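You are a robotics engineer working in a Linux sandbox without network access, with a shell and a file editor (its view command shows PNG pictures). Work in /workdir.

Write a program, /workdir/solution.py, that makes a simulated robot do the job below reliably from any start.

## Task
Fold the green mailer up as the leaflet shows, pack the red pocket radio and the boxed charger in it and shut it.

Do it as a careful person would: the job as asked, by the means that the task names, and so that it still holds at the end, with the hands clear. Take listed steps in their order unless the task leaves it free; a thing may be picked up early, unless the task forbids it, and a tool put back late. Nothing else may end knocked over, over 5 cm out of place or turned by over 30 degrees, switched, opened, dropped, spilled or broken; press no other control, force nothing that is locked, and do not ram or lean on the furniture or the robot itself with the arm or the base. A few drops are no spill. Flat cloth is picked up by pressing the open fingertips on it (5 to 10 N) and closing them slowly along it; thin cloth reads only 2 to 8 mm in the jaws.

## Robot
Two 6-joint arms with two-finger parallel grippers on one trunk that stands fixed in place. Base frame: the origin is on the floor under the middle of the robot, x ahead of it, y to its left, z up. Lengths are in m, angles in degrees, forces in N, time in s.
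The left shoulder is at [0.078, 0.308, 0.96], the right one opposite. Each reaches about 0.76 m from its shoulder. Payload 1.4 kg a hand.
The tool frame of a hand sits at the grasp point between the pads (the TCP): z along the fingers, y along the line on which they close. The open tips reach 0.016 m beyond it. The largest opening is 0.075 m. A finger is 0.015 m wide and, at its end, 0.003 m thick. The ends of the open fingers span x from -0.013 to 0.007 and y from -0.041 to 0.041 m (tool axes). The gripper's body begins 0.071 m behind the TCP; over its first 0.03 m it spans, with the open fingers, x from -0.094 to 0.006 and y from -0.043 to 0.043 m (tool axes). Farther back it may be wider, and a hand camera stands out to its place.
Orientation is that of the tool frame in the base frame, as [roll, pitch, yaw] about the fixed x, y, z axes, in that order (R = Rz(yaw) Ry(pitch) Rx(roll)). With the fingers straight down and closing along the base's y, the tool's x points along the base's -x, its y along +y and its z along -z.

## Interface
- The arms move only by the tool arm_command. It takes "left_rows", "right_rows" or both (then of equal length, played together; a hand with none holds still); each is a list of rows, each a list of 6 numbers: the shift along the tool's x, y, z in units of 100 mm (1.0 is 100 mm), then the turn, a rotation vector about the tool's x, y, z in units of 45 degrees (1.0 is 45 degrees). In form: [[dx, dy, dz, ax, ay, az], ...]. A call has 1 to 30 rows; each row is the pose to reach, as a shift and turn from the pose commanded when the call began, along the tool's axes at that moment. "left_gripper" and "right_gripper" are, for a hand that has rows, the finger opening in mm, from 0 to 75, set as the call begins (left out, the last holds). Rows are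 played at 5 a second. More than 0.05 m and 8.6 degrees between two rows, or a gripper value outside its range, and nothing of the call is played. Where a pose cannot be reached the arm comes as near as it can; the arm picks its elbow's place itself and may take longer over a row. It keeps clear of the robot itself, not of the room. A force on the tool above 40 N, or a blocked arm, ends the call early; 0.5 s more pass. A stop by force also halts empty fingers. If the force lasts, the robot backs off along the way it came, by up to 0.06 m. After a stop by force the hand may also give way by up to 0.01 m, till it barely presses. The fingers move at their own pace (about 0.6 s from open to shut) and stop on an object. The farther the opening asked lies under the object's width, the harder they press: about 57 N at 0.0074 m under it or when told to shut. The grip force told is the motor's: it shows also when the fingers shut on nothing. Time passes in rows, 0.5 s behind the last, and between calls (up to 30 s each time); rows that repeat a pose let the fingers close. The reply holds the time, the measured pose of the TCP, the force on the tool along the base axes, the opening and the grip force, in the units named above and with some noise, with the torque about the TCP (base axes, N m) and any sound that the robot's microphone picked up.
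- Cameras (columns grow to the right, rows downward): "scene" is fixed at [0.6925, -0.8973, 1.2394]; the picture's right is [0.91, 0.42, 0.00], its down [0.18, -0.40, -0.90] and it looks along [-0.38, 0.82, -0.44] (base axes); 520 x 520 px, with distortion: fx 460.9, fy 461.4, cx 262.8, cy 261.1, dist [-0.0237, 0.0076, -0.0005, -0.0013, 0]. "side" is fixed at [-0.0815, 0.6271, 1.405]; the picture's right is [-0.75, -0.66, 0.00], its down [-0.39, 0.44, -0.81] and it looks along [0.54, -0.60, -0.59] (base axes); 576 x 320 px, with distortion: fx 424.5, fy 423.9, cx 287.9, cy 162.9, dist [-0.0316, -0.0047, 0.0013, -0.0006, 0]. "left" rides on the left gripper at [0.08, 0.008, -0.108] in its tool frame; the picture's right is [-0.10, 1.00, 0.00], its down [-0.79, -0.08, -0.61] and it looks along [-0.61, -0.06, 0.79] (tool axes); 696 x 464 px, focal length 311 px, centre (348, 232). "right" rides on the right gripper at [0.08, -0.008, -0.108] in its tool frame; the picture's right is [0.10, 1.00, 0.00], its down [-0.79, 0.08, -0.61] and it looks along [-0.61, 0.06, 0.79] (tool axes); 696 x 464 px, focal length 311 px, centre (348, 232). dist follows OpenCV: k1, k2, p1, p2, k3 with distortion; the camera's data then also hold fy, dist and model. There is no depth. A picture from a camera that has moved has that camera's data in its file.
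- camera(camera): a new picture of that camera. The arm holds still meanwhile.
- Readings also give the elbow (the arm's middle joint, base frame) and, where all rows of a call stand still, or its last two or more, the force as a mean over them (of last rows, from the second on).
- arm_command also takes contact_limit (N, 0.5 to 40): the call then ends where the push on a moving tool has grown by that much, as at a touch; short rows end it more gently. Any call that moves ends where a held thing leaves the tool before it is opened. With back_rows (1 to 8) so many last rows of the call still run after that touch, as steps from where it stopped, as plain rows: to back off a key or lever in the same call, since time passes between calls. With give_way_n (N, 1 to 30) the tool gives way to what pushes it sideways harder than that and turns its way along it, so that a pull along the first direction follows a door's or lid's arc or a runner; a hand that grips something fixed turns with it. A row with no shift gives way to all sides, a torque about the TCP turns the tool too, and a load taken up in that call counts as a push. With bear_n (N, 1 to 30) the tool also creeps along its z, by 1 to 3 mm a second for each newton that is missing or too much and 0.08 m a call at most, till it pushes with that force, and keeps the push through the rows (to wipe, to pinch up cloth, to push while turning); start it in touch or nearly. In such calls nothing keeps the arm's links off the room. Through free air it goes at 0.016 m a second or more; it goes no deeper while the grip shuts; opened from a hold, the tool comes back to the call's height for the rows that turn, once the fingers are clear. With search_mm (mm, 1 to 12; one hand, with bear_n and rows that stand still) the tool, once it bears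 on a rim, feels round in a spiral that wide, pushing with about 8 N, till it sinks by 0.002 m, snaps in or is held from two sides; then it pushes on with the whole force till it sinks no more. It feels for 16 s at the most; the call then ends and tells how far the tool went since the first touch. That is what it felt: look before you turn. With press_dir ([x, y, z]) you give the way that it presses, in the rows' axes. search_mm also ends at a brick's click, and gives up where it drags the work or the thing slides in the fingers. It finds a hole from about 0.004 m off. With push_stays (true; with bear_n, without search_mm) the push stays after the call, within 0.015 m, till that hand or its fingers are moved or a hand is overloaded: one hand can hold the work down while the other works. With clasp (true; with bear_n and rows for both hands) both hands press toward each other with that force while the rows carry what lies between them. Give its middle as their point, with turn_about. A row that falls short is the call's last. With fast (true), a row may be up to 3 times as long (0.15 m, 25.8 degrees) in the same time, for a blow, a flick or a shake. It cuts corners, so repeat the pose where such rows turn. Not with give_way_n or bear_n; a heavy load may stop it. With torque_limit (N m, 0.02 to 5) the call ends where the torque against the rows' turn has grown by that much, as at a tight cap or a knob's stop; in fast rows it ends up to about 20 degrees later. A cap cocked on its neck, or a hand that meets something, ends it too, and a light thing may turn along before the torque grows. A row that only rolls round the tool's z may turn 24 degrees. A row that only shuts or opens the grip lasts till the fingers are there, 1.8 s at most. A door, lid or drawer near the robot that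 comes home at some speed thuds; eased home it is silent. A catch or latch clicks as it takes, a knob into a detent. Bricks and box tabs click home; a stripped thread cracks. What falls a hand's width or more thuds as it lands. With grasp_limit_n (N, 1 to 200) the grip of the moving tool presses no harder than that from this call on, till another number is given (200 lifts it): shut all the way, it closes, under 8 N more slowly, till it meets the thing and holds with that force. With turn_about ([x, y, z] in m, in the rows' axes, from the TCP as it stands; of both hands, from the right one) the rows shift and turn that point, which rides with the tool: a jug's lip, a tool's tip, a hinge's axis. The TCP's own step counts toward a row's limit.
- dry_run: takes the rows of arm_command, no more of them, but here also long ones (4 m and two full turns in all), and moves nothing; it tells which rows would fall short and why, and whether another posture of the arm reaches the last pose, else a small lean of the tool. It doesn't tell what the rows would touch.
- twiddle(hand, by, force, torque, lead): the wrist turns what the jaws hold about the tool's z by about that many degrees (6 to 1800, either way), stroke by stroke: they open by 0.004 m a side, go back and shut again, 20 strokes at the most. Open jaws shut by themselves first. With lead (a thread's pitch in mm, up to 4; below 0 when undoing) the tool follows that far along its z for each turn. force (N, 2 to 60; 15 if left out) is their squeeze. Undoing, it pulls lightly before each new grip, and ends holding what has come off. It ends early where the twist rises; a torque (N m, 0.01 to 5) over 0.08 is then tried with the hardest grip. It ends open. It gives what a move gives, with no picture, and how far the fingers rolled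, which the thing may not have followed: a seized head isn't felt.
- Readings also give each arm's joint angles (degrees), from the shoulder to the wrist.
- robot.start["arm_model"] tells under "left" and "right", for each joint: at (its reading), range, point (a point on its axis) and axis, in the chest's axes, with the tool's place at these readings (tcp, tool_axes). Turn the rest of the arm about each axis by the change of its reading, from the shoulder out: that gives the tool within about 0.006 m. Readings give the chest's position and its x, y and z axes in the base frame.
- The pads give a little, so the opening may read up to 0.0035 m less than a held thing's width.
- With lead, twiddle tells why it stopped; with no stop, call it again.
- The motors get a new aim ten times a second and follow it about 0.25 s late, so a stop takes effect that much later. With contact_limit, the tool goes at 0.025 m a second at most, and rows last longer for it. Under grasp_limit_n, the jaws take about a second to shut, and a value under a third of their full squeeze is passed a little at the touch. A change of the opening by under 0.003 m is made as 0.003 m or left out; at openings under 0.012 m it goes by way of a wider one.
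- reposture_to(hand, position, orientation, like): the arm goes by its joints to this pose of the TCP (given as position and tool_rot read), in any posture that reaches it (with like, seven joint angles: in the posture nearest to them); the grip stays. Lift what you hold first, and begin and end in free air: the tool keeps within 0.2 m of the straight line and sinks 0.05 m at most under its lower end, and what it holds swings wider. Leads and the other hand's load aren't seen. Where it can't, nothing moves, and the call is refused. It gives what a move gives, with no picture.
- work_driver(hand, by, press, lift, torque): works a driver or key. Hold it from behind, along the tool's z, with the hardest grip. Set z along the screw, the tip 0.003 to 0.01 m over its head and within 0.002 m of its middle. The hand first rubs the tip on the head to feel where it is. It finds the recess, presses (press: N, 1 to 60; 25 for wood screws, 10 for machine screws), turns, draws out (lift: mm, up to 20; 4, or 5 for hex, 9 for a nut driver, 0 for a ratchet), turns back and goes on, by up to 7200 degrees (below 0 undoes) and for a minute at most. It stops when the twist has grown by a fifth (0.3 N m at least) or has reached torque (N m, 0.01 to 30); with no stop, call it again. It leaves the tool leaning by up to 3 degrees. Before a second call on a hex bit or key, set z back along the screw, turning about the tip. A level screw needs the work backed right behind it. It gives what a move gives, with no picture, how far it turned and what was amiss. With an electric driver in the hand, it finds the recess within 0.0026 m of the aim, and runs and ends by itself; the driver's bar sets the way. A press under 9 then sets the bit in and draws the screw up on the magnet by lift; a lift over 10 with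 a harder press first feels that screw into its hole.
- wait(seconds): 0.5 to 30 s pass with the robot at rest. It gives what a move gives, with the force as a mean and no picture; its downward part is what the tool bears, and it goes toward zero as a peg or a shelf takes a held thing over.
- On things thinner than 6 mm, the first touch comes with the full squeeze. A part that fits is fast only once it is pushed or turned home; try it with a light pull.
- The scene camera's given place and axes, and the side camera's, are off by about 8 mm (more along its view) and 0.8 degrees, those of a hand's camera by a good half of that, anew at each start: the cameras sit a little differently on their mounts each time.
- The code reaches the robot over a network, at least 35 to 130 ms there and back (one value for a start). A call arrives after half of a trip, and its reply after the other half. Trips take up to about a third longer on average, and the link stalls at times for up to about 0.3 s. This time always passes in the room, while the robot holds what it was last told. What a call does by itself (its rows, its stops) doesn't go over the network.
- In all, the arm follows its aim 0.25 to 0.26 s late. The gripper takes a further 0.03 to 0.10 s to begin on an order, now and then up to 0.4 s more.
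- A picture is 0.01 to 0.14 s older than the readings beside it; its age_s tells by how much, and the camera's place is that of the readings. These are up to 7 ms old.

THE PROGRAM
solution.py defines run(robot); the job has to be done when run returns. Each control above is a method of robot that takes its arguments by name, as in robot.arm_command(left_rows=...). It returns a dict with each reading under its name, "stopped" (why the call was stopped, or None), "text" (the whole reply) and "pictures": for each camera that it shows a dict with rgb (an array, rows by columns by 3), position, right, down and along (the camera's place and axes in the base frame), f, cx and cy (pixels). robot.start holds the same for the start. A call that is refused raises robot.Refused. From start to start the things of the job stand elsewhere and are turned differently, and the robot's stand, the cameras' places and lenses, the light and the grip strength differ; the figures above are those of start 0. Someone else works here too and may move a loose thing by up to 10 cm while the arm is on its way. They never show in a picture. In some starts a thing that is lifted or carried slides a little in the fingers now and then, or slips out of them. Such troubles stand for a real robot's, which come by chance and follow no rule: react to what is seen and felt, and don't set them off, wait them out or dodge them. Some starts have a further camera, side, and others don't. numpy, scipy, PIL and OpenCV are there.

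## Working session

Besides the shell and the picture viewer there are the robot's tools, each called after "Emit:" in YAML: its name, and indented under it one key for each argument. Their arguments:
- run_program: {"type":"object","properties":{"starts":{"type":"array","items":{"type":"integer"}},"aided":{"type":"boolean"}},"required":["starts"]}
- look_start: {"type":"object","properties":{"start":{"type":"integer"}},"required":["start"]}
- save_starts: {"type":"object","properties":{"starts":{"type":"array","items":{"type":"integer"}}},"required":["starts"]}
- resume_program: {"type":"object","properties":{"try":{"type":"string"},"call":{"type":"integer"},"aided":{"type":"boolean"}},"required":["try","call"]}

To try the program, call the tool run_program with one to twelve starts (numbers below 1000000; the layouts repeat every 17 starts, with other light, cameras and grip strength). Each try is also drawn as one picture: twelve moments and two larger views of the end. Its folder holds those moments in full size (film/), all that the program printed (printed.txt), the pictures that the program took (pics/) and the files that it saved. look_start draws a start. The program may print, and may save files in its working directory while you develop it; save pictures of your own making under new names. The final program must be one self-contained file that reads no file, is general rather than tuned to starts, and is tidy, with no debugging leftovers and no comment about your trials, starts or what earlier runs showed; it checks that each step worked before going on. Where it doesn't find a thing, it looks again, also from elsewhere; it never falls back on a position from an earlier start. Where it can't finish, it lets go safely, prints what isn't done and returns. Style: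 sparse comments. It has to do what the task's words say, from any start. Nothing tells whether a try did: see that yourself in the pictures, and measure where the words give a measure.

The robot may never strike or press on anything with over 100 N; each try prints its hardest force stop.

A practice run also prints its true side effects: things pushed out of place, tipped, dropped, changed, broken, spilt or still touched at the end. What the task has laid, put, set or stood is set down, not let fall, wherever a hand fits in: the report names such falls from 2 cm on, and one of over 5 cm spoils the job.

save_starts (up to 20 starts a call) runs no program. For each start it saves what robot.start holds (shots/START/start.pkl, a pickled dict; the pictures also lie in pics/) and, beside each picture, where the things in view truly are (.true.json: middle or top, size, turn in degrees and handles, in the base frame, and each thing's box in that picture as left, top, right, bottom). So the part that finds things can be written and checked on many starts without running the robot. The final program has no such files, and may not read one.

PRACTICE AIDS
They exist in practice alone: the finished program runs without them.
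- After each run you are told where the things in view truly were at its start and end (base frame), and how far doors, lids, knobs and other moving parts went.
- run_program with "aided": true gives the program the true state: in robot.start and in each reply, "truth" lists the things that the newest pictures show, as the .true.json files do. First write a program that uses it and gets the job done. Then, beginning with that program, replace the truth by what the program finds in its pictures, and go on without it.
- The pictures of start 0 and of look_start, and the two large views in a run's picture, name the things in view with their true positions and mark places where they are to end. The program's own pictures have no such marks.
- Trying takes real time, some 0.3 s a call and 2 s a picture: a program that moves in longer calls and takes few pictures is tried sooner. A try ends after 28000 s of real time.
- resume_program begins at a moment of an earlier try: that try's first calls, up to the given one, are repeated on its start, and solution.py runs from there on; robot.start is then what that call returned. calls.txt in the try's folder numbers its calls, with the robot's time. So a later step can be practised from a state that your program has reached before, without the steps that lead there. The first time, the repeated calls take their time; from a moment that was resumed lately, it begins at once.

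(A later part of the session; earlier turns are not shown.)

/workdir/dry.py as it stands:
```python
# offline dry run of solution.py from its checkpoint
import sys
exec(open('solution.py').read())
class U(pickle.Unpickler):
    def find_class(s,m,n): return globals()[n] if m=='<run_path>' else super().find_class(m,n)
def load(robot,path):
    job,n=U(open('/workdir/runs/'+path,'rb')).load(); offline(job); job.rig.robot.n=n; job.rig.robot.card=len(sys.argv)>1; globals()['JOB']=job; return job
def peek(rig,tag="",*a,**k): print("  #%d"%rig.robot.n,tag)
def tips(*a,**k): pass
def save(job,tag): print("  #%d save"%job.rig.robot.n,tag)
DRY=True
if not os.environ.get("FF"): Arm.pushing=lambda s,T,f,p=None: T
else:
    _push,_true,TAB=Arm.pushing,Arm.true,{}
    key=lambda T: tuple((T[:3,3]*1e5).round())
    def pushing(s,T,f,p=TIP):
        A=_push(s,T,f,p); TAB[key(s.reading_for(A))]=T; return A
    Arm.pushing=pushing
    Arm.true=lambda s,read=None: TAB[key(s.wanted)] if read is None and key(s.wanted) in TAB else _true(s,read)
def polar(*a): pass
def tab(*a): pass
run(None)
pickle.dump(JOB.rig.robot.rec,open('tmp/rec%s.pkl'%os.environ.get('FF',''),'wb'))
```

```bash
cd /workdir; cat src/job.py src/steps.py src/shut.py
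```

```text
def bearing_from(hand, point):
    return np.degrees(np.arctan2(point[1] - 0.3 * SIDE[hand], point[0] - 0.06))


def with_tip(R, point, tip=TIP):
    return pose(R, point - R @ tip)


def raised(T, height):
    return pose(p=height * UP) @ T


def pad(opening, side):
    """End of one finger's pad, in tool axes."""
    return mm(1, side * opening / 2, 16)


class Job:
    def __init__(self, robot):
        self.rig = Rig(robot)
        self.arms = self.rig.arms
        self.mailer = None

    def at(self, R, x, y, z, tip=TIP):
        """Tool pose from axes and a fingertip's place (mm) in the mailer's frame."""
        return self.mailer.place @ with_tip(R, mm(x, y, z), tip)

    def leaning(self, hand, R, point, force, tip=TIP):
        return self.arms[hand].pushing(self.at(R, *point, tip), self.mailer.place[:3, :3] @ force, tip)

    def tip_at(self, hand, tip=TIP):
        return 1000 * apply(inv(self.mailer.place) @ self.arms[hand].true(), tip)

    def pin(self, hand, R, x, y, force=12.0, opening=0, above=90):
        """Hold the card down on the table."""
        self.rig.move({hand: self.at(R, x, y, above)}, {hand: opening})
        self.rig.move({hand: [self.at(R, x, y, 10), self.at(R, x, y, 3), self.at(R, x, y, 0),
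                              self.leaning(hand, R, (x, y, CARD), -force * UP)]}, speed=0.02, spin=4, rest=1)

    def unpin(self, hand, height=0.08):
        T = self.arms[hand].true()
        self.rig.move({hand: [T, raised(T, 0.008), raised(T, height)]}, speed=0.02, spin=4)

    def slide(self, goal, spots, force=6.0):
        """Drag the blank to a goal under two fingertips."""
        middle = pose(p=np.mean(list(spots.values()), 0))
        way = [blend(self.mailer.place @ middle, goal @ middle, s) @ inv(middle) for s in np.linspace(0, 1, 9)]
        down, along, ends = {}, {}, {}
        for hand, spot in spots.items():
            arm, track = self.arms[hand], np.array([apply(P, spot + mm(0, 0, 2)) for P in way])
            toward = bearing_from(hand, track[4])
            poses = [with_tip(slanted(toward, 24, toward + 180), p) for p in track]
            drags = [d / (np.linalg.norm(d) + 0.0005) for d in np.gradient(track, axis=0)]
            down[hand] = [raised(poses[0], h) for h in (0.08, 0.01, 0.002, -0.001)] + [arm.pushing(poses[0], -force * UP)]
            along[hand] = [arm.pushing(T, force * (0.55 * drag - UP)) for T, drag in zip(poses, drags)]
            ends[hand] = track[-1] + 0.005 * drags[-1]
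        self.rig.move({hand: path[0] for hand, path in down.items()}, dict.fromkeys(spots, 0))
        self.rig.move({hand: path[1:] for hand, path in down.items()}, speed=0.02, spin=4, rest=1)
        self.rig.move(along, speed=0.02, spin=4, rest=1)
        short = {hand: np.clip((end - apply(self.arms[hand].true(), TIP)) * (1, 1, 0), -0.025, 0.025) for hand, end in ends.items()}
        self.rig.move({hand: pose(p=short[hand]) @ along[hand][-1] for hand in spots}, speed=0.01, rest=1)
        ends = {hand: self.arms[hand].true() for hand in spots}
        self.rig.move({hand: [T, raised(T, 0.008), raised(T, 0.09)] for hand, T in ends.items()}, speed=0.02, spin=4)
        self.mailer = self.mailer.changed(place=goal)

    def raise_edge(self, hand, arc, camera, reach, angle, force, rise):
        """Press a pad against a flat flap's edge and swing the flap up by that grip."""
        R = slanted(arc.inward, 5, camera)
        tip = pad(60, np.sign(R[:, 1] @ arc.out(0)))
        press = lambda point, push: self.leaning(hand, R, point, push, tip)
        inward, start = -arc.out(0), arc.point(0, reach + 8) * (1, 1, 0)
        self.rig.move({hand: self.at(R, *(start + 30 * UP), tip)}, {hand: 60})
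        self.rig.move({hand: [self.at(R, *(start + 5 * UP), tip), press(start, -1.5 * UP)]}, speed=0.015, rest=1)
        floor = self.tip_at(hand, tip)[2]
        for push in (2.0, 3.2, 4.4, (4.4 + force) / 2, force):
            here = self.tip_at(hand, tip)
            here[2] = floor
            self.rig.move({hand: press(here + inward, push * inward - 2 * UP)}, speed=0.005, rest=1)
        tips(self, 'catch', hand, tip)
        here = self.tip_at(hand, tip)
        reach = (arc.origin - here) @ inward
        self.rig.move({hand: [press(here + reach * (inward + arc.out(a)), min(1, a / 15) * rise * arc.up(a) - force * arc.out(a))
                              for a in np.linspace(0, angle, 9)]}, speed=0.004, rest=1)
        tips(self, 'arc', hand, tip)
        peek(self.rig, 'lifted', hand)
        T = self.arms[hand].true()
        self.rig.move({hand: [T, pose(p=self.mailer.place[:3, :3] @ arc.out(0) * 0.025) @ T]})

    def behind(self, hand, arc, camera, angle, reach, tilt, force=0.0):
        """The aim that puts the shut fingertips on the outer face of a flap."""
        point = arc.point(angle, reach) - (CARD / 2 + 3) * arc.up(angle) * min(1, angle / 30)
        return self.leaning(hand, slanted(arc.inward, tilt, camera), point, force * arc.up(angle))

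    def sweep(self, hand, steps, tip=TIP):
        """Lead a fingertip through steps of axes, place and force, making up for its lag."""
        lead = np.zeros(3)
        for R, point, force in steps:
            self.rig.move({hand: self.leaning(hand, R, point + lead, force, tip)}, speed=0.008, rest=1)
            lead = np.clip(lead + 0.8 * (point - self.tip_at(hand, tip)), -20, 20)
        return lead

    def spot(self, panel, folds, x, y):
        """A point of a folded panel (mm) and the normal of its inner face, in the mailer's frame."""
        T = self.mailer.changed(folds, np.eye(4)).frames()[panel]
        return 1000 * apply(T, mm(x, y, 0)), T[:3, 2]

    def against(self, hand, R, panel, folds, x, y, force=0.0, clear=5.0, tip=TIP):
        """The aim that pushes on a panel's outer face."""
        point, normal = self.spot(panel, folds, x, y)
        return self.leaning(hand, R, point - clear * normal, force * normal, tip)

    def observe(self, doubts=None, hands=HANDS):
        if 'DRY' in globals(): return
        doubts = {name: 3 for name, angle in self.mailer.folds.items() if angle} | (doubts or {})
        self.mailer, n = refine(self.mailer, [self.rig.look(hand) for hand in hands], doubts)
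        seen(self, doubts, n)

    def survey_pose(self, hand, target=(0, 0, 20), distance=0.3):
        target = apply(self.mailer.place, mm(*target))
        toward = bearing_from(hand, target)
        return viewing(target, slanted(toward, 12, toward + 180), distance)


def sided(hand, toward, tilt, camera):
    """Tool axes given for the right hand, mirrored for the left."""
    return slanted(toward, tilt, camera) if hand == 'right' else slanted(180 - toward, tilt, 180 - camera)


def other(hand):
    return 'left' if hand == 'right' else 'right'


class Arc:
    """The swing of a flap about its crease, in the mailer's frame (mm)."""

    def __init__(self, x, y, outward):
        self.origin, self.outward, self.inward = vec(x, y, CARD / 2), outward, outward + 180

    def out(self, angle):
        return np.cos(np.radians(angle)) * heading(self.outward) + np.sin(np.radians(angle)) * UP

    def up(self, angle):
        return self.out(angle + 90)

    def point(self, angle, reach):
        return self.origin + reach * self.out(angle)

    def push(self, R, angle, reach, force=0.0):
        """The step that puts the shut fingertips on the flap's outer face."""
        return R, self.point(angle, reach) - (CARD / 2 + 3) * self.up(angle) * min(1, angle / 30), force * self.up(angle)


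def sideways(hand, tilt, lean):
    """Tool axes for a side wall: closing across it, tilted in toward the box and leaning away from the lid."""
    return sided(hand, 180, tilt, 270) @ turn((0, 1, 0), -lean)


class Folding(Job):
    def ear(self, hand, wall):
        s, name = -SIDE[hand], f'{hand} {wall} ear'
        if wall == 'back':
            way, holds = 1, [(155, 50, 248), (155, 50, 248), (140, 48, 230), (125, 45, 215)]
        else:
            way, holds = -1, [(165, 52, 258), (165, 52, 258), (165, 52, 258), (163, 51, 256)]

        def step(angle, force):
            *hold, y = [np.interp(angle, (0, 35, 90, 140), column) for column in (*zip(*holds), (60, 64, 70, 64))]
            point, normal = self.spot(name, {name: angle}, s * 127, way * y)
            return sided(hand, *hold), point - 6 * normal, force * normal

        aside = pose(p=self.mailer.place[:3, :3] @ mm(s * 55, -15 * way, 45))
        first = self.leaning(hand, *step(-45, 0))
        self.rig.move({hand: [raised(aside @ first, 0.04), aside @ first, first]}, {hand: 0})
        self.sweep(hand, [step(*a) for a in ((0, 2), (20, 3), (40, 2.5), (65, 2), (90, 2), (115, 2), (140, 2))])
        self.rig.move({hand: self.leaning(hand, *step(160, 1.5))}, speed=0.008, rest=1)
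        peek(self.rig, name, other(hand))
        self.mailer = self.mailer.changed({name: 85})
        back = [self.leaning(hand, *step(angle, 0)) for angle in (140, 115, 90, 60)]
        self.rig.move({hand: back + [aside @ back[-1]]}, speed=0.02)

    def press_up(self, hand, wall):
        """Stand a wall up again that has been leant back."""
        s = -SIDE[hand]
        arc = Arc(s * 82, 51.4, 90) if wall == 'back' else Arc(s * 65, -51.4, -90)
        R = sided(hand, 182, 60, 272) if wall == 'back' else sided(hand, 135, 34, 325)
        aside = pose(p=self.mailer.place[:3, :3] @ mm(s * 90, 0, 20))
        first = self.leaning(hand, *arc.push(R, 42, 42))
        self.rig.move({hand: [aside @ first, first]}, {hand: 0})
        self.rig.move({hand: [self.leaning(hand, *arc.push(R, a, 38, f)) for a, f in ((70, 1), (92, 4))]}, speed=0.008, rest=2)
        peek(self.rig, wall + ' pressed', other(hand))
        self.rig.move({hand: [first, aside @ first]}, speed=0.02)

    def lift_edge(self, hand, arc, reach, R, stages):
        """Swing a flat flap up by the grip of a finger pad on its edge; a stage is an angle, a push inward and one upward."""
        tip, inward = pad(46, np.sign(R[:, 1] @ arc.out(0))), -arc.out(0)
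        start, level = arc.point(0, reach + 10) * (1, 1, 0), inward * inward
        for _ in range(4):
            self.rig.move({hand: self.at(R, *(start + 40 * UP), tip)}, {hand: 46})
            self.rig.move({hand: [self.at(R, *(start + 5 * UP), tip), self.leaning(hand, R, start, -1.5 * UP, tip)]}, speed=0.015, rest=1)
            line = start * (1 - level) + self.tip_at(hand, tip)[2] * UP
            for push in (2.0, 3.2, 4.4, 7.2, 10):
                here = line + level * self.tip_at(hand, tip)
                self.rig.move({hand: self.leaning(hand, R, here + inward, push * inward - 2 * UP, tip)}, speed=0.005, rest=1)
            here = self.tip_at(hand, tip)
            radius = (arc.origin - here) @ inward
            way = [(here + radius * (inward + arc.out(angle)), push * inward + lift * UP) for angle, push, lift in stages]
            if abs(radius - reach) < 7:
                self.rig.move({hand: [self.leaning(hand, R, *step, tip) for step in way]}, speed=0.004, rest=1)
            slip = (self.tip_at(hand, tip) - way[-1][0]) @ inward
            tips(self, f'lift r{radius:.0f} slip{slip:.0f}', hand, tip); peek(self.rig, 'lifted', hand)
            T = self.arms[hand].true()
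            self.rig.move({hand: [T, pose(p=self.mailer.place[:3, :3] @ (0.005 * UP - 0.03 * inward)) @ T]})
            if abs(radius - reach) < 7 and slip < 12:
                return
        raise Trouble('a flap could not be lifted')

    def side(self, hand):
        s, outward = -SIDE[hand], 90 + 90 * SIDE[hand]
        self.lift_edge(hand, Arc(s * 154.5, -22, outward), 59.5, sideways(hand, 7, 5),
                       ((0, 10, 0), (8, 10, 1.3), (16, 10, 1.5), (24, 9, 1.5), (34, 7.5, 1), (48, 6, 0)))
        self.crease_top(hand)
        self.rig.move({hand: self.survey_pose(hand, (s * 110, -20, 20), 0.28)})
        self.observe({f'{hand} outer': 6, f'{hand} top': 8, f'{hand} inner': 4}, [hand])
        save(self, hand + '2')

    def crease_top(self, hand):
        """Clamp the inner wall and the strip beside it, and fold the outer wall's top crease over the fingertips."""
        s = -SIDE[hand]
        arc = Arc(s * 93.2, -30, 90 + 90 * SIDE[hand])
        R = sideways(hand, 57, 15)
        lower = pad(40, -np.sign(R[2, 1]))
        self.rig.move({hand: [self.at(R, s * 232, -30, z, lower) for z in (40, 4)]}, {hand: 40})
        self.rig.move({hand: [self.at(R, s * x, -30, z, lower) for x, z in ((185, 4), (160, 12))]}, speed=0.012)
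        self.sweep(hand, [(R, arc.point(a, 59) - 1.5 * arc.up(a), 2 * arc.up(a)) for a in (22, 30)], lower)
        for opening in (24, 10):
            self.rig.move({hand: self.leaning(hand, R, arc.point(30, 59) - 1.5 * arc.up(30), 2 * arc.up(30), pad(opening, np.sign(lower[1])))},
                          {hand: opening}, speed=0.004)
        self.sweep(hand, [(R, arc.point(31, 59), 1.5 * arc.up(31))] * 2)
        self.rig.move({}, {hand: 0}, rest=5, grasp_limit_n=40)
        polar(self, hand, arc); peek(self.rig, 'clamped', hand)

        def held(outer, wall, force):
            R = sideways(hand, 90 - wall, 15)
            return self.leaning(hand, R, arc.point(outer, 58) + 2.5 * arc.out((outer + wall) / 2 + 45), force * arc.up(outer))

        self.stand_by(other(hand))
        self.rig.move({hand: [held(*p) for p in ((28, 50, -1), (22, 70, -2.5), (13, 96, -3), (5, 121, -3.5))]}, speed=0.008, spin=5, rest=2)
        peek(self.rig, 'top', hand)
        self.rig.move({hand: [held(8, 100, -1), held(12, 75, 0)]}, speed=0.008, spin=5)
        self.pin_base(other(hand))
        self.rig.move({hand: [held(*p) for p in ((25, 80, 2.5), (45, 90, 3.5), (62, 102, 4.5))]}, speed=0.008, spin=5, rest=2)
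        peek(self.rig, 'outer', hand)
        self.rig.move({hand: [held(50, 97, 1), held(38, 90, 0)]}, speed=0.008, spin=5)
        self.mailer = self.mailer.changed({f'{hand} outer': 30, f'{hand} top': 53})
        self.rig.move({}, {hand: 30}, rest=2)
        self.rig.move({hand: held(38, 90, 0) @ pose(p=mm(0, 0, -80))})

    def hold_walls(self, hand):
        """Draw the front and back walls upright by the two ears on this hand's side, and keep them so."""
        s, edge, R = -SIDE[hand], mm(-28, 0, -8), sided(hand, 174, 46, 174)
        self.rig.move({hand: [self.at(R, s * 125, -12, 120, edge)]}, {hand: 50})
        self.rig.move({hand: [self.at(R, s * 98, -3, 68, edge)]}, {hand: 73})
        point = vec(s * 98, -1, 57)
        point = point + self.sweep(hand, [(R, point + 6 * UP, np.zeros(3))] * 2, edge)
        for opening, force in ((73, 4), (73, 9), (73, 13), (63, 13), (52, 13)):
            self.rig.move({hand: self.leaning(hand, R, point, -force * UP, edge)}, {hand: opening}, speed=0.01, rest=2)
            twist = rotvec((inv(self.mailer.place) @ self.arms[hand].true())[:3, :3] @ R.T)[0]
            R = turn((1, 0, 0), np.degrees(twist)) @ R
            tips(self, f'drawn {np.degrees(twist):.1f}', hand, edge)
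        peek(self.rig, 'drawn', hand)

    def roll(self, hand):
        """With one finger behind the outer wall, roll the inner wall over the ears with the other and pinch it home."""
        s, lead, clicks = -SIDE[hand], np.zeros(3), self.rig.clicks

        def jaws(tilt, lean, opening, x, z, push=0.0, down=0.0):
            R = sideways(hand, tilt, lean)
            point, tip = vec(s * (x + max(0, -tilt) * (58 - z) / 57), -12, z), pad(opening, np.sign(s * R[0, 1]))
            return point, tip, self.leaning(hand, R, point + lead, vec(-s * push, 0, -down), tip)

        def go(steps, opening, force, rest=2):
            for _ in range(3):
                if self.rig.move({hand: [jaws(*step)[2] for step in steps]}, {hand: opening}, speed=0.008, spin=3, rest=rest, grasp_limit_n=force):
                    return
                steps = steps[-1:]

        self.rig.move({hand: [jaws(30, 10, 48, 235, 90)[2], jaws(55, 10, 48, 222, 24)[2]]}, {hand: 48})
        for step in ((55, 12, 48, 165, 24, 1), (54, 14, 48, 134, 26, 2), (43, 18, 48, 110, 30, 3, 1), (28, 22, 48, 94.5, 26, 3, 3.5),
                     (19, 24, 40, 94.5, 23, 2, 3.5), (8, 26, 33, 94.5, 19, 1, 3)):
            go([step], step[2], 30)
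            point, tip, _ = jaws(*step)
            lead = np.clip(lead + 0.6 * (point - self.tip_at(hand, tip)), -6, 6)
        for opening in (30, 17, 30, 17):
            go([(-8 if opening > 20 else -2, 26, opening, 94.5, 18, 0, 1.5)], opening, 30)
            closing = [(tilt, 26, width, 94.5, 19) for tilt, width in ((-8, 22), (-5, 18), (-2, 13), (1, 9.5)) if width < opening]
            for force in (15, 22, 32):
                go(closing, 0, force, 5); tab(self, hand, f'pinch {force}')
                closing = closing[-1:]
                if self.rig.width(hand) < 12:
                    go([(-2, 26, 9.5, 94.5, 12, 0, 4)], 0, force, 5); tab(self, hand, 'slid')
                    go([(0, 26, 9, 94.5, 12)], 9, force, 6); tab(self, hand, 'eased')
                    break
            if self.rig.clicks > clicks:
                break
        self.mailer = self.mailer.changed({f'{hand} {part}': 90 for part in ('outer', 'top', 'inner', 'front ear', 'back ear')})
        self.rig.move({hand: self.at(sideways(hand, 0, 26), s * 90, -12, 14)}, {hand: 36}, rest=1, grasp_limit_n=200)
        self.rig.move({hand: [self.at(sideways(hand, 0, lean), s * 90, -14, z) for lean, z in ((26, 20), (16, 82))]}, speed=0.02)

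    def seat(self, hand):
        """Lay the side of the shut fingers on the rolled wall's top and press."""
        s, R = -SIDE[hand], sideways(hand, 68, 10)
        flank = mm(-8, -9 * np.sign(R[2, 1]), -4)
        self.rig.move({hand: [self.at(sideways(hand, 30, 10), s * 110, -14, 100), self.at(R, s * 88, -12, 75, flank)]}, {hand: 0}, grasp_limit_n=200)
        self.rig.move({hand: [self.leaning(hand, R, vec(s * 88, -12, 60), -f * UP, flank) for f in (1, 14)]}, speed=0.012, spin=4, rest=1)
        rub = [self.leaning(hand, R, vec(s * 88, -12, 60), vec(f, 0, -17), flank) for f in (0, 4, -4, 4, -4, 4, -4, 0)]
        self.rig.move({hand: rub}, speed=0.012, spin=4, rest=3)
        tips(self, 'seat', hand, flank); peek(self.rig, 'seat', hand)

    def pin_base(self, hand):
        self.pin(hand, sided(other(hand), 52, 27, 280), -SIDE[hand] * 33, -12, 20, above=80)

    def stand_by(self, hand):
        self.unpin(hand, max(0.01, 0.08 - self.tip_at(hand)[2] / 1000))
        self.rig.move({hand: self.at(sided(other(hand), 40, 33, 280), -SIDE[hand] * 70, -20, 90)})


def upright(hand, tilt):
    """Tool axes that close across the lid, tilted in from this hand's side, the camera outermost."""
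    return sided(hand, 180, tilt, 0)


class Shutting(Folding):
    def stow(self, hand, size, level, depth):
        """Set the held thing down in the box, its underside at a level; the hand leans away from the lid."""
        s, R = -SIDE[hand], turn((1, 0, 0), 11) @ upright(hand, 0)
        spot = vec(-s * 10, 9, level + size[2] - depth + size[1] * 0.095)
        over = lambda height: spot - height * R[:, 2]
        self.rig.move({hand: [self.at(R, s * 210, -45, 105), self.at(R, -s * 10, -35, 105)]})
        lead = self.sweep(hand, [(R, over(height), np.zeros(3)) for height in (65, 50, 25, 8, -1)])
        tips(self, 'down', hand); peek(self.rig, 'down', hand)
        self.rig.move({}, {hand: size[1] + 5}, rest=2)
        tips(self, 'open', hand); peek(self.rig, 'open', hand)
        self.rig.move({hand: [self.at(R, *(over(height) + lead * (1, 1, 0))) for height in (12, 30, 70)]}, speed=0.008)
        self.rig.move({hand: [self.at(R, 0, -35, 100), self.at(R, s * 180, -45, 110)]})

    def retire(self, *hands):
        self.rig.move({hand: self.at(sided(hand, 130, 20, 310), -SIDE[hand] * 290, -60, 150) for hand in hands})

    def tuck_grip(self, hand, lid, tuck, down=0.0):
        frame = self.mailer.changed({'back': 90, 'lid': lid, 'tuck': tuck}, np.eye(4)).frames()['tuck']
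        R = frame[:3, :3] @ turn((1, 0, 0), -90) @ upright(hand, 20)
        return self.leaning(hand, R, 1000 * apply(frame, mm(-SIDE[hand] * 5, 224, 0)), -down * UP)

    def hold_tuck(self, hand):
        T = self.tuck_grip(hand, 0, 0)
        over = T @ pose(p=mm(0, 0, -55))
        front = pose(p=self.mailer.place[:3, :3] @ mm(-SIDE[hand] * 20, -70, 0)) @ over
        self.rig.move({hand: [front, over]}, {hand: 50}, grasp_limit_n=200)
        self.rig.move({hand: T}, speed=0.012, rest=1)
        self.rig.move({}, {hand: 0}, rest=5, grasp_limit_n=40)
        self.rig.move({hand: self.tuck_grip(hand, -4, 4, 7)}, speed=0.008, rest=1)
        tips(self, 'tuck held', hand); peek(self.rig, 'held', other(hand))

    def leave_tuck(self, hand, tuck):
        T = self.tuck_grip(hand, 0, tuck)
        self.rig.move({hand: T}, speed=0.01, spin=5, rest=1)
        self.rig.move({}, {hand: 30}, rest=2, grasp_limit_n=200)
        over = T @ pose(p=mm(0, 0, -55))
        self.rig.move({hand: [over, pose(p=self.mailer.place[:3, :3] @ mm(-SIDE[hand] * 50, -60 * (tuck < 30), 0)) @ over]}, speed=0.02)

    def wing(self, hand):
        s, name = -SIDE[hand], f'{hand} wing'

        def step(angle, force):
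            hold = [np.interp(angle, (0, 60, 110, 165), column) for column in ((175, 165, 140, 120), (55, 55, 55, 55), (265, 255, 230, 210))]
            point, normal = self.spot(name, {'back': 90, 'lid': -4, name: angle}, s * 119, 166)
            return sided(hand, *hold), point - 7 * normal, force * normal

        aside = pose(p=self.mailer.place[:3, :3] @ mm(s * 50, -10, 10))
        first = self.leaning(hand, *step(-25, 0))
        self.rig.move({hand: [pose(p=self.mailer.place[:3, :3] @ mm(0, -90, 0)) @ aside @ first, aside @ first, first]}, {hand: 0})
        self.sweep(hand, [step(*a) for a in ((0, 2), (20, 4), (40, 3.5), (65, 3), (90, 3), (115, 3), (140, 3.8), (160, 4.5), (169, 5), (171, 5))])
        tips(self, 'wing', hand); peek(self.rig, name, hand)
        self.mailer = self.mailer.changed({name: 89})
        back = [self.leaning(hand, *step(angle, 0)) for angle in (140, 115, 90, 65)]
        self.rig.move({hand: back + [pose(p=self.mailer.place[:3, :3] @ mm(s * 60, -50, 10)) @ back[-1]]}, speed=0.02)

    def fold_tuck(self, hand):
        self.rig.move({hand: [self.tuck_grip(hand, -5, angle, 5) for angle in range(12, 83, 10)]}, speed=0.008, spin=4, rest=2)
        tips(self, 'tuck', hand); peek(self.rig, 'tuck', 'scene')
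        self.rig.move({hand: [self.tuck_grip(hand, -5, angle, 3) for angle in (70, 55)]}, speed=0.008, spin=4)
        self.mailer = self.mailer.changed({'tuck': 42})
        self.leave_tuck(hand, 40)

    def shut(self, front, rear):
        """One hand bends the tuck in and leads it behind the front wall while the other lowers the lid."""
        def on_lid(lid, force):
            point, normal = self.spot('lid', {'back': 89, 'lid': lid}, -SIDE[rear] * 45, 109.3 + np.interp(lid, (0, 50), (75, 62)))
            return sided(rear, 176, 55, 266), point - np.interp(lid, (0, 90), (7, 4)) * normal, force * normal

        def on_tuck(lid, tuck, force, reach=36):
            point, normal = self.spot('tuck', {'back': 90, 'lid': lid, 'tuck': tuck}, -SIDE[front] * 15, 209.3 + reach)
            return sided(front, 135, np.interp(lid, (0, 40), (60, 43)), 45), point - 5.5 * normal, force * normal

        R = sided(front, 135, 71, 45)
        flank = mm(-6, -9 * np.sign(R[2, 1]), -6)
        rim = lambda tuck: self.spot('tuck', {'back': 90, 'tuck': tuck}, -SIDE[front] * 30, 260.3)[0] + 1.5 * UP
        self.rig.move({front: [self.at(R, *(rim(40) + shift), flank) for shift in (vec(-SIDE[front] * 90, -50, 25), 25 * UP, 3 * UP)]}, {front: 0})
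        self.sweep(front, [(R, rim(tuck), -force * UP) for tuck, force in ((52, 2), (68, 3), (86, 4))], flank)
        tips(self, 'flank', front, flank); peek(self.rig, 'flank', 'scene')
        lead = {front: self.sweep(front, [on_tuck(0, tuck, 5.5) for tuck in (102, 116)])}
        first = self.leaning(rear, *on_lid(-6, 0))
        aside = pose(p=self.mailer.place[:3, :3] @ mm(-SIDE[rear] * 90, 0, 0))
        self.rig.move({rear: [aside @ first, first]}, {rear: 0})
        tips(self, 'bent', front); peek(self.rig, 'bent', 'scene')
        lead[rear] = np.zeros(3)
        for lid, tuck, reach, push, press in ((5, 116, 36, 5.5, 2), (18, 116, 36, 5.5, 4.5), (32, 116, 36, 5.5, 4.5), (44, 116, 36, 5.5, 4), (54, 116, 36, 5.5, 4),
                                              (62, 114, 33, 5.5, 4), (70, 108, 23, 4, 3.5)):
            steps = {front: on_tuck(lid, tuck, push, reach), rear: on_lid(lid, press)}
            self.rig.move({hand: self.leaning(hand, R, point + lead[hand], force) for hand, (R, point, force) in steps.items()}, speed=0.008, rest=1)
            for hand, (_, point, _) in steps.items():
                lead[hand] = np.clip(lead[hand] + 0.7 * (point - self.tip_at(hand)), -12, 12)
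            print(lid, *lead.values()); peek(self.rig, 'lower', front)
        R, point, _ = steps[front]
        self.rig.move({front: [self.at(R, *(point + (0, -16, 4))), self.at(sided(front, 140, 35, 40), -SIDE[front] * 110, -70, 110)]}, speed=0.015)
        peek(self.rig, 'away', front)
        self.rig.move({rear: [self.leaning(rear, *on_lid(lid, force)) for lid, force in ((76, 4), (84, 6), (92, 9))]}, speed=0.006, rest=3)
        tips(self, 'home', rear); peek(self.rig, 'home', front)
        self.unpin(rear)
        peek(self.rig, 'free', front)
```

```bash
cd /workdir; cat src/devx.py src/x11.py src/x10.py; cat chk.sh build.sh
```

```text
# ---------------- development only
import os, pickle, time, sys, types
def pickles():
    if __name__ != '__main__':
        m = types.ModuleType(__name__); m.__dict__.update(globals()); sys.modules[__name__] = m
np.set_printoptions(suppress=True, precision=1, linewidth=200)
class Spy:
    def __init__(s, robot):
        pickles(); s.r = robot; s.start = robot.start; s.Refused = robot.Refused; s.n = 0; s.truth = {}; s.log = []; s.note(robot.start); s.fresh = []
    def note(s, r):
        s.fresh = r.get('truth') or []
        for t in s.fresh: s.truth[t['name'].replace('green mailer ', '')] = t
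    def __getattr__(s, name):
        if name.startswith('__'): raise AttributeError(name)
        f = getattr(s.r, name)
        def call(**kw):
            r = f(**kw); s.n += 1
            if name == 'camera': s.note(r)
            if r.get('stopped'): print(f'  #{s.n} STOP', r['stopped'][:100])
            for l in r['text'].split('\n'):
                if any(w in l for w in ('sound', 'hear', 'short', 'near', 'click', 'micro')): print(f'  #{s.n}', l[:150])
            return r
        return call
def show(rig, tag=''):
    o = []
    for t in rig.robot.fresh:
        n = t['name']
        if n == 'green mailer': o.append(f"M{t['centre']} y{t['yaw']} t{t['tilt']}")
        elif 'moves' in t and abs(t['now']) > 0.6 and not (getattr(rig, 'brief', 0) and any(w in n for w in (' ear', 'wall'))): o.append(''.join(w[0] for w in n.split()[2:]) + (n.split()[2][1] if len(n.split()) == 3 else '') + f"={t['now']:.0f}")
    print(f'  #{rig.robot.n}', tag, ' '.join(o))
def peek(rig, tag='', cam='scene'):
    v = rig.look(cam); show(rig, tag); t = [t for t in rig.robot.fresh if t['name'] == 'green mailer']; job = globals().get('JOB')
    if t and job and getattr(rig, 'watch', True) and np.hypot(*(t[0]['centre'][:2] - job.mailer.place[:2, 3])) > 0.007: print('MOVED'); raise SystemExit
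    return v
def save(job, name):
    spy = job.rig.robot; job.rig.robot = None; rep = job.rig.reply; job.rig.reply = {k: v for k, v in rep.items() if k != 'pictures'}
    pickle.dump((job, spy.n), open(f'ck_{name}.pkl', 'wb')); job.rig.robot = spy
    print(f'CK {name} call {spy.n}')
def load(robot, path):
    pickles()
    job, n = pickle.load(open('/workdir/runs/' + path, 'rb')); job.rig.robot = Spy(robot); job.rig.robot.n = n; globals()['JOB'] = job
    return job
BALLS = np.array([(0, 0, 8, 8), (-8, 0, -20, 19), (-18, 0, -45, 27), (-55, 0, -58, 27), (-20, 0, -86, 43), (-68, 0, -86, 43), (-44, 0, -130, 36), (-44, 0, -170, 38), (-44, 0, -210, 38), (45, 0, -110, 22), (88, 0, -117, 29)]) / 1000
def cloud(w):
    P = []
    for z in np.arange(-71, -4, 6.):
        x0 = np.interp(z, [-71, -60, 16], [-90, -80, -5]); t = np.interp(z, [-60, -20, 0, 16], [26, 10, 5.5, 3])
        for s in (1, -1):
            P += [(x, s * (w / 2 + y), z) for x in np.linspace(x0, 7, 5) for y in (0, t)]
    P += [(x, y, z) for x in np.linspace(-94, 6, 7) for y in np.linspace(-43, 43, 6) for z in (-71, -86, -101)]
    P += [(-44 + 32 * np.cos(a), 32 * np.sin(a), z) for a in np.arange(0, 6.2, .7) for z in np.arange(-110, -200, -15)]
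    P += [(x, y, z) for x in (20, 40) for y in (-15, 15) for z in (-100, -125)]
    P += [(x, y, z) for x in (62, 85, 106) for y in (-24, 0, 24) for z in (-96, -118, -140)]
    return np.array(P) / 1000
def _cyl(c, a, r, t0, t1):
    a = vec(*a); u = unit(np.cross(a, (0.3, 0.5, 0.8))); v = np.cross(a, u)
    return [vec(*c) + t * a + k * r * (np.cos(b) * u + np.sin(b) * v) for t in np.linspace(t0, t1, max(2, int((t1 - t0) / 14))) for b in np.arange(0, 6.2, .45) for k in ((1, .5) if t in (t0, t1) else (1,))]
L4 = np.array(_cyl((399, 0, 324), (0, 0, 1), 33, 30, 88) + _cyl((325, 0, 324), (0, 1, 0), 34, -38, 38) + _cyl((365, 0, 324), (0, 1, 0), 22, -38, 38)) / 1000
L3 = np.array(_cyl((325, 0, 324), unit((-245, 0, -60)), 32, 20, 250)) / 1000
def body(h, T, w):
    """points of the hand and wrist, for a commanded or true tool pose"""
    q = inverse(h, T); P = [apply(T, cloud(w))]
    if q is not None:
        F = np.eye(4); o = vec(0, 0.3 * SIDE[h], 0.96)
        for j, ((p, a), d) in enumerate(zip(joint_lines(h)[:4], q - HOME)):
            F = F @ about(p, a, d)
            if j == 2: P.append(apply(F, L3 + o))
        P.append(apply(F, L4 + o))
    return np.vstack(P)
def card_gap(m, pts):
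    out = {}
    for n, T in m.frames().items():
        q = apply(inv(T), pts); near = np.abs(q[:, 2]) < 0.03; c = (CORNERS[n][:, :2] * 1000).astype(np.float32)
        d = [np.hypot(max(0, -cv2.pointPolygonTest(c, (float(p[0] * 1000), float(p[1] * 1000)), True)), p[2] * 1000) for p in q[near]]
        if d: out[n] = min(d) - 1.35
    return out
LEAFLET = [0.528, 0.13]
def leaflet_gap(P, foot=None):
    x0, y0 = foot or LEAFLET; z = P[:, 2] - TABLE
    front = (x0 - P[:, 0]) * 0.808 + z * 0.589
    return 1000 * np.linalg.norm(np.maximum(np.c_[front, y0 - P[:, 1], z - 0.27], 0), axis=1).min()
class Fake:
    """offline stand-in that goes where it is told, and reports tight spots"""
    Refused = RuntimeError
    def __init__(s, job):
        s.job = job; s.start = job.rig.reply; s.T = {h: job.arms[h].sent for h in HANDS}; s.n = 0; s.fresh = []; s.truth = {}
    def reply(s):
        r = dict(s.start); r['stopped'] = None
        for h in HANDS:
            r[h + '_position'] = s.T[h][:3, 3]; r[h + '_tool_rot'] = Rot.from_matrix(s.T[h][:3, :3]).as_euler('xyz', degrees=True); r[h + '_grip_width'] = s.job.arms[h].opening / 1000
        return r
    def arm_command(s, **kw):
        s.n += 1; B = dict(s.T); worst = {}
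        def low(k, v, lim):
            if v < lim: worst[k] = min(worst.get(k, 1e9), round(float(v)))
        for i in range(len(kw.get('left_rows') or kw['right_rows'])):
            true = {}
            for h in HANDS:
                a = s.job.arms[h]
                if h + '_rows' in kw:
                    r = np.array(kw[h + '_rows'][i]); T = B[h] @ pose(Rot.from_rotvec(np.radians(45 * r[3:])).as_matrix(), r[:3] / 10)
                    d, g = gap(s.T[h], T); k = 3 if kw.get('fast') else 1
                    if d > 0.05 * k or g > 8.6 * k: print('ROW TOO LONG', s.n, h, d, g)
                    s.__dict__.setdefault('rec', []).append((s.n, h, T, a.opening, s.job.mailer.changed()))
                    s.T[h] = T; low(h[0] + 'joint', margin(h, T), 4)
                T = a.true(s.T[h]); tip = apply(T, TIP)[2] - TABLE
                if tip < 0: T = raised(T, -tip)
                true[h] = T; P = body(h, T, a.opening)
                if h + '_rows' in kw:
                    if tip > -0.004: low(h[0] + 'table', (P[P[:, 2] > -1][120:, 2].min() - TABLE) * 1000, 8)
                    Q = body(h, s.T[h], a.opening); m = (Q[:, 2] > .83) & (Q[:, 2] < .94)
                    if m.any(): low(h[0] + 'beam', (Q[m, 0].min() - .13) * 1000, 20)
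                    low(h[0] + 'leaflet', leaflet_gap(P), 25)
                    if getattr(s, 'card', 0) and tip > -0.004:
                        for n, v in card_gap(s.job.mailer, P).items(): low(h[0] + ':' + n, v, 4)
            from scipy.spatial import cKDTree
            cl, cr = (body(h, s.T[h], s.job.arms[h].opening) for h in HANDS)
            dd, ii = cKDTree(cl).query(cr); j = dd.argmin()
            if dd[j] * 1000 < min(20, worst.get('hands', 99)): worst['where'] = (i, (apply(inv(s.T['left']), cl[ii[j]]) * 1000).round().tolist(), (apply(inv(s.T['right']), cr[j]) * 1000).round().tolist())
            low('hands', dd[j] * 1000, 20)
        if worst: print(f'  #{s.n}', worst)
        return s.reply()
    def wait(s, **kw): s.n += 1; return s.reply()
def offline(job):
    job.rig.robot = Fake(job); job.rig.look = lambda c: None
    return job
def tips(job, tag='', hand=None, tip=None):
    for h in ([hand] if hand else HANDS):
        t = TIP if tip is None else tip; a = job.arms[h]; Mi = inv(job.mailer.place); r = job.rig.reply
        p = job.tip_at(h, t); w = 1000 * apply(Mi @ a.true(a.wanted), t)
        print(f'  #{job.rig.robot.n} {tag} {h[0]}', p, 'lag', w - p, 'F', Mi[:3, :3] @ np.array(r.get(h + '_mean force', r[h + '_force'])), 'w', round(r[h + '_grip_width'] * 1000))
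def begin(robot, count=5):
    job = Job(Spy(robot))
    for h in HANDS: job.rig.settle(h)
    job.rig.move(PARKED)
    place, share = find_blank([View(robot.start['pictures'][c], c) for c in ('scene', 'left', 'right')])
    job.cal = Calibration(job.rig); job.mailer = Mailer(job.cal.survey(place, count))
    print('blank', job.mailer.place[:2, 3] * 1000, round(yaw_of(job.mailer.place), 1), 'rms', np.sqrt(np.mean(job.cal.fit.fun[40:] ** 2)).round(2))
    return job
def cheat(job):
    t = job.rig.robot.truth['green mailer']; job.mailer = Mailer(on_table(*t['centre'][:2], t['yaw']))
def polar(job, hand, arc):
    p = job.tip_at(hand) - arc.origin; u = p @ arc.out(0)
    tips(job, f'r{np.hypot(u, p[2]):.0f} a{np.degrees(np.arctan2(p[2], u)):.0f}', hand)
LONG = {'front': 'front wall', 'back': 'back wall', 'tuck': 'tuck flap'}
def truth_name(c):
    return LONG.get(c) or c.replace('outer', 'outer wall').replace('inner', 'inner wall').replace('top', 'wall top').replace('wing', 'lid wing')
def seen(job, creases, n):
    tr = getattr(job.rig.robot, 'truth', {}); t = tr.get('green mailer')
    print(f'  #{job.rig.robot.n} SEEN', job.mailer.place[:2, 3] * 1000, round(yaw_of(job.mailer.place), 1), 'n', n, 'true', t and (t['centre'][:2], t['yaw']),
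          *[f"{''.join(w[0] for w in c.split())}={job.mailer.folds[c]:.0f}/{tr.get(truth_name(c), {}).get('now', -99):.0f}" for c in creases])
_play = Rig.play
def _strict(self, rows, grips, options):
    ok = _play(self, rows, grips, options)
    if not ok and 'contact_limit' not in options and 'grasp_limit_n' not in options and not getattr(self, 'lenient', False):
        peek(self, 'ABORT'); raise SystemExit
    return ok
Rig.play = _strict
def tab(job, hand, tag=''):
    job.rig.look(hand); t = job.rig.robot.truth; a = [t[truth_name(f'{hand} {p}')]['now'] for p in ('outer', 'top', 'inner')]; c = np.radians(np.cumsum(a)); L = vec(58.1, 6.8, 58.9)
    print(f'  #{job.rig.robot.n} {tag}', a, f'tab X{93.2 + L @ np.cos(c):.2f} z{1.35 + L @ np.sin(c):.2f} w{job.rig.width(hand):.1f} f{job.rig.reply[hand + "_finger_force"]}', job.tip_at(hand))
def run(robot):
    job = load(robot, '060_start13/ck_packed.pkl'); rig = job.rig; job.__class__ = Shutting; rig.watch = False; rig.brief = True
    job.retire(*HANDS); job.hold_tuck('right'); job.wing('left'); job.leave_tuck('right', 0); job.retire('right')
    job.hold_tuck('left'); job.wing('right'); job.fold_tuck('left')
    rig.move({h: job.survey_pose(h, (-SIDE[h] * 80, -30, 60)) for h in HANDS}, {'left': 75, 'right': 75}); job.observe({'left wing': 6, 'right wing': 6, 'tuck': 8, 'lid': 6})
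    peek(rig, 'ready'); save(job, 'ready')
    job.retire(*HANDS); job.shut('left', 'right'); peek(rig, 'end')
def run(robot):
    job = load(robot, '059_start13/ck_box.pkl'); rig = job.rig; job.__class__ = Shutting; rig.watch = False
    level = CARD
    job.retire(*HANDS)
    for hand, (x, y, yaw), size in (('right', (0.375, -0.462, -123), (98, 56, 18)), ('left', (0.438, 0.331, -108), (75, 48, 17))):
        R = max((slanted(0, 0, yaw + d) for d in (0, 180)), key=lambda R: job.arms[hand].slack(with_tip(R, vec(x, y, TABLE))))
        at = lambda z: with_tip(R, vec(x, y, TABLE + z / 1000))
        rig.move({hand: [at(100), at(40)]}, rest=1)
        rig.move({hand: at(size[2] - 11)}, speed=0.01, rest=2)
        print('grasp', 1000 * (apply(job.arms[hand].true(), TIP) - (x, y, TABLE)))
        rig.move({}, {hand: 0}, rest=6, grasp_limit_n=12); print('w', rig.width(hand), rig.reply[hand + '_finger_force'])
        rig.move({hand: at(100)}, speed=0.015)
        job.stow(hand, size, level, 11); level += size[2]
        peek(rig, 'stowed', hand)
        if 'DRY' not in globals(): print([(t['name'], t['centre'], t['yaw'], t['tilt']) for t in rig.robot.fresh if 'radio' in t['name'] or 'charger' in t['name']])
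        job.retire(hand)
    rig.move({h: job.survey_pose(h, (-SIDE[h] * 60, -20, 40)) for h in HANDS}, {'left': 75, 'right': 75}); job.observe()
    save(job, 'packed')
    job.retire(*HANDS); job.hold_tuck('right'); job.wing('left'); job.leave_tuck('right', 0); job.retire('right')
    job.hold_tuck('left'); job.wing('right'); job.fold_tuck('left')
    rig.move({h: job.survey_pose(h, (-SIDE[h] * 80, -30, 60)) for h in HANDS}, {'left': 75, 'right': 75}); job.observe({'left wing': 6, 'right wing': 6, 'tuck': 8, 'lid': 6})
    peek(rig, 'ready'); save(job, 'ready')
    job.retire(*HANDS); job.shut('left', 'right'); job.retire(*HANDS); peek(rig, 'end')
#!/bin/bash
# chk.sh xN : build and dry-run with and without force feed-forward
cd /workdir; ./build.sh src/{kin,card,arm,see,calib,job,steps,shut,devx,$1}.py
FF=1 python3 dry.py 2>&1 | grep -E '\{|Error|Trouble|LONG|File' | cut -c1-170 > tmp/a.txt &
python3 dry.py card 2>&1 | grep -E '\{|Error|LONG' | cut -c1-170 > tmp/b.txt; wait
cat tmp/a.txt; echo --; cat tmp/b.txt
#!/bin/bash
cd /workdir; cat "$@" > solution.py; python3 -m py_compile solution.py
```

```bash
cd /workdir; ls runs | tail -5; tail -60 runs/062_start13/printed.txt; ls runs/062_start13/pics | tail -30
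```

```text
058_start13
059_start13
060_start13
061_start13
062_start13
  #420 tuck held r [  6.7  54.9 170.2] lag [  6.2  -6.1 -22.8] F [ 2.2 -1.   4.8] w 2
  #421 held M[0.384, -0.03, 0.742] y-88.0 t0 rlw=-1 llw=-1
  #432 wing l [-47.3  45.  118.9] lag [-1.1  5.6  6.7] F [-0.5 -1.7  1.4] w 0
  #433 left wing M[0.384, -0.031, 0.742] y-88.0 t1 tf=2 llw=172 li=-1 rlw=-1
  #442 tuck held l [ -6.8  55.5 169.8] lag [ -7.8  -5.1 -24.9] F [-1.  -2.5  5.2] w 2
  #443 held M[0.384, -0.03, 0.742] y-88.0 t0 li=-1 llw=94 rlw=-1
  #454 wing r [ 45.9  46.2 120.2] lag [-0.1  7.6  8.1] F [-0.3 -1.1  2.2] w 0
  #455 right wing M[0.387, -0.028, 0.742] y-88.0 t1 tf=2 rlw=168 li=-1 llw=94
  #457 tuck l [ -5.   44.8 161.3] lag [ -9.   -5.6 -30.9] F [-1.1 -1.   6. ] w 2
  #458 tuck M[0.397, -0.031, 0.741] y-88.0 t0 tf=71 li=6 llw=94 rlw=90
  #465 SEEN [393.8 -29.4] -87.4 n 251 true ([0.392, -0.032], -89.0) f=90/90 b=92/90 t=34/35 rfe=90/89 rbe=90/-99 ro=90/90 rt=90/94 ri=90/85 rw=92/90 lfe=90/-99 lbe=90/-99 lo=91/90 lt=90/95 li=90/84 lw=89/94 l=1/1
  #466 ready M[0.392, -0.032, 0.741] y-89.0 t0 llw=94 rlw=90 tf=35 li=1
CK ready call 466
  #471 flank l [-28.7  -1.  164.5] lag [-12.6  -9.  -33. ] F [ 0.5 -0.8  4.4] w 0
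  #472 flank M[0.392, -0.032, 0.741] y-89.0 t0 tf=81 li=2 llw=94 rlw=90
  #475 bent l [-16.   23.6 161. ] lag [-18.2 -16.9 -48.3] F [-0.8 -1.2  6.4] w 0
  #476 bent M[0.392, -0.032, 0.741] y-89.0 t0 tf=92 rlw=90 li=2 llw=94
5 [  0.6 -12.  -12. ] [0.4 4.3 1.9]
  #478 lower M[0.392, -0.032, 0.741] y-89.0 t0 tf=111 rlw=90 li=8 llw=94
18 [  1.3 -12.  -12. ] [0.5 8.6 3.8]
  #480 lower M[0.392, -0.032, 0.741] y-89.0 t0 tf=113 rlw=90 li=19 llw=94
32 [  1.9 -12.  -12. ] [-0.1 12.   6.8]
  #482 lower M[0.394, -0.032, 0.741] y-90.0 t0 tf=116 rlw=90 li=34 llw=94
44 [  3. -12. -12.] [-0.5 12.   8.8]
  #484 lower M[0.404, -0.034, 0.741] y-95.0 t0 tf=101 rlw=90 li=47 llw=94
54 [  3.8 -12.  -12. ] [-1.2 11.2  9.9]
  #486 lower M[0.409, -0.036, 0.741] y-98.0 t0 tf=95 rlw=90 li=56 llw=94
62 [  5. -12. -12.] [-2.1  9.4 10.1]
  #488 lower M[0.409, -0.036, 0.741] y-98.0 t0 tf=92 rlw=90 li=62 llw=94
70 [  4.4 -12.   -9.7] [-2.7  6.3  8.6]
  #490 lower M[0.409, -0.036, 0.741] y-98.0 t0 tf=80 rlw=90 li=67 llw=94
  #492 away M[0.409, -0.036, 0.741] y-98.0 t0 rlw=90 li=67 tf=64 llw=94
  #493 home r [ 46.9 -10.1  66.6] lag [ 11.3  -9.8 -37.9] F [ 1.5 -1.5 10.3] w 0
  #494 home M[0.409, -0.036, 0.741] y-98.0 t0 rlw=90 li=86 tf=49 llw=94
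  #496 free M[0.407, -0.036, 0.741] y-99.0 t0 tf=51 rlw=90 li=48 llw=94
  #497 end M[0.407, -0.036, 0.741] y-99.0 t0 tf=51 rlw=90 li=48 llw=94
530_right.json
530_right.png
531_scene.json
531_scene.png
537_scene.json
537_scene.png
541_scene.json
541_scene.png
543_left.json
543_left.png
545_left.json
545_left.png
547_left.json
547_left.png
549_left.json
549_left.png
551_left.json
551_left.png
553_left.json
553_left.png
555_left.json
555_left.png
557_left.json
557_left.png
559_left.json
559_left.png
561_left.json
561_left.png
562_scene.json
562_scene.png
```

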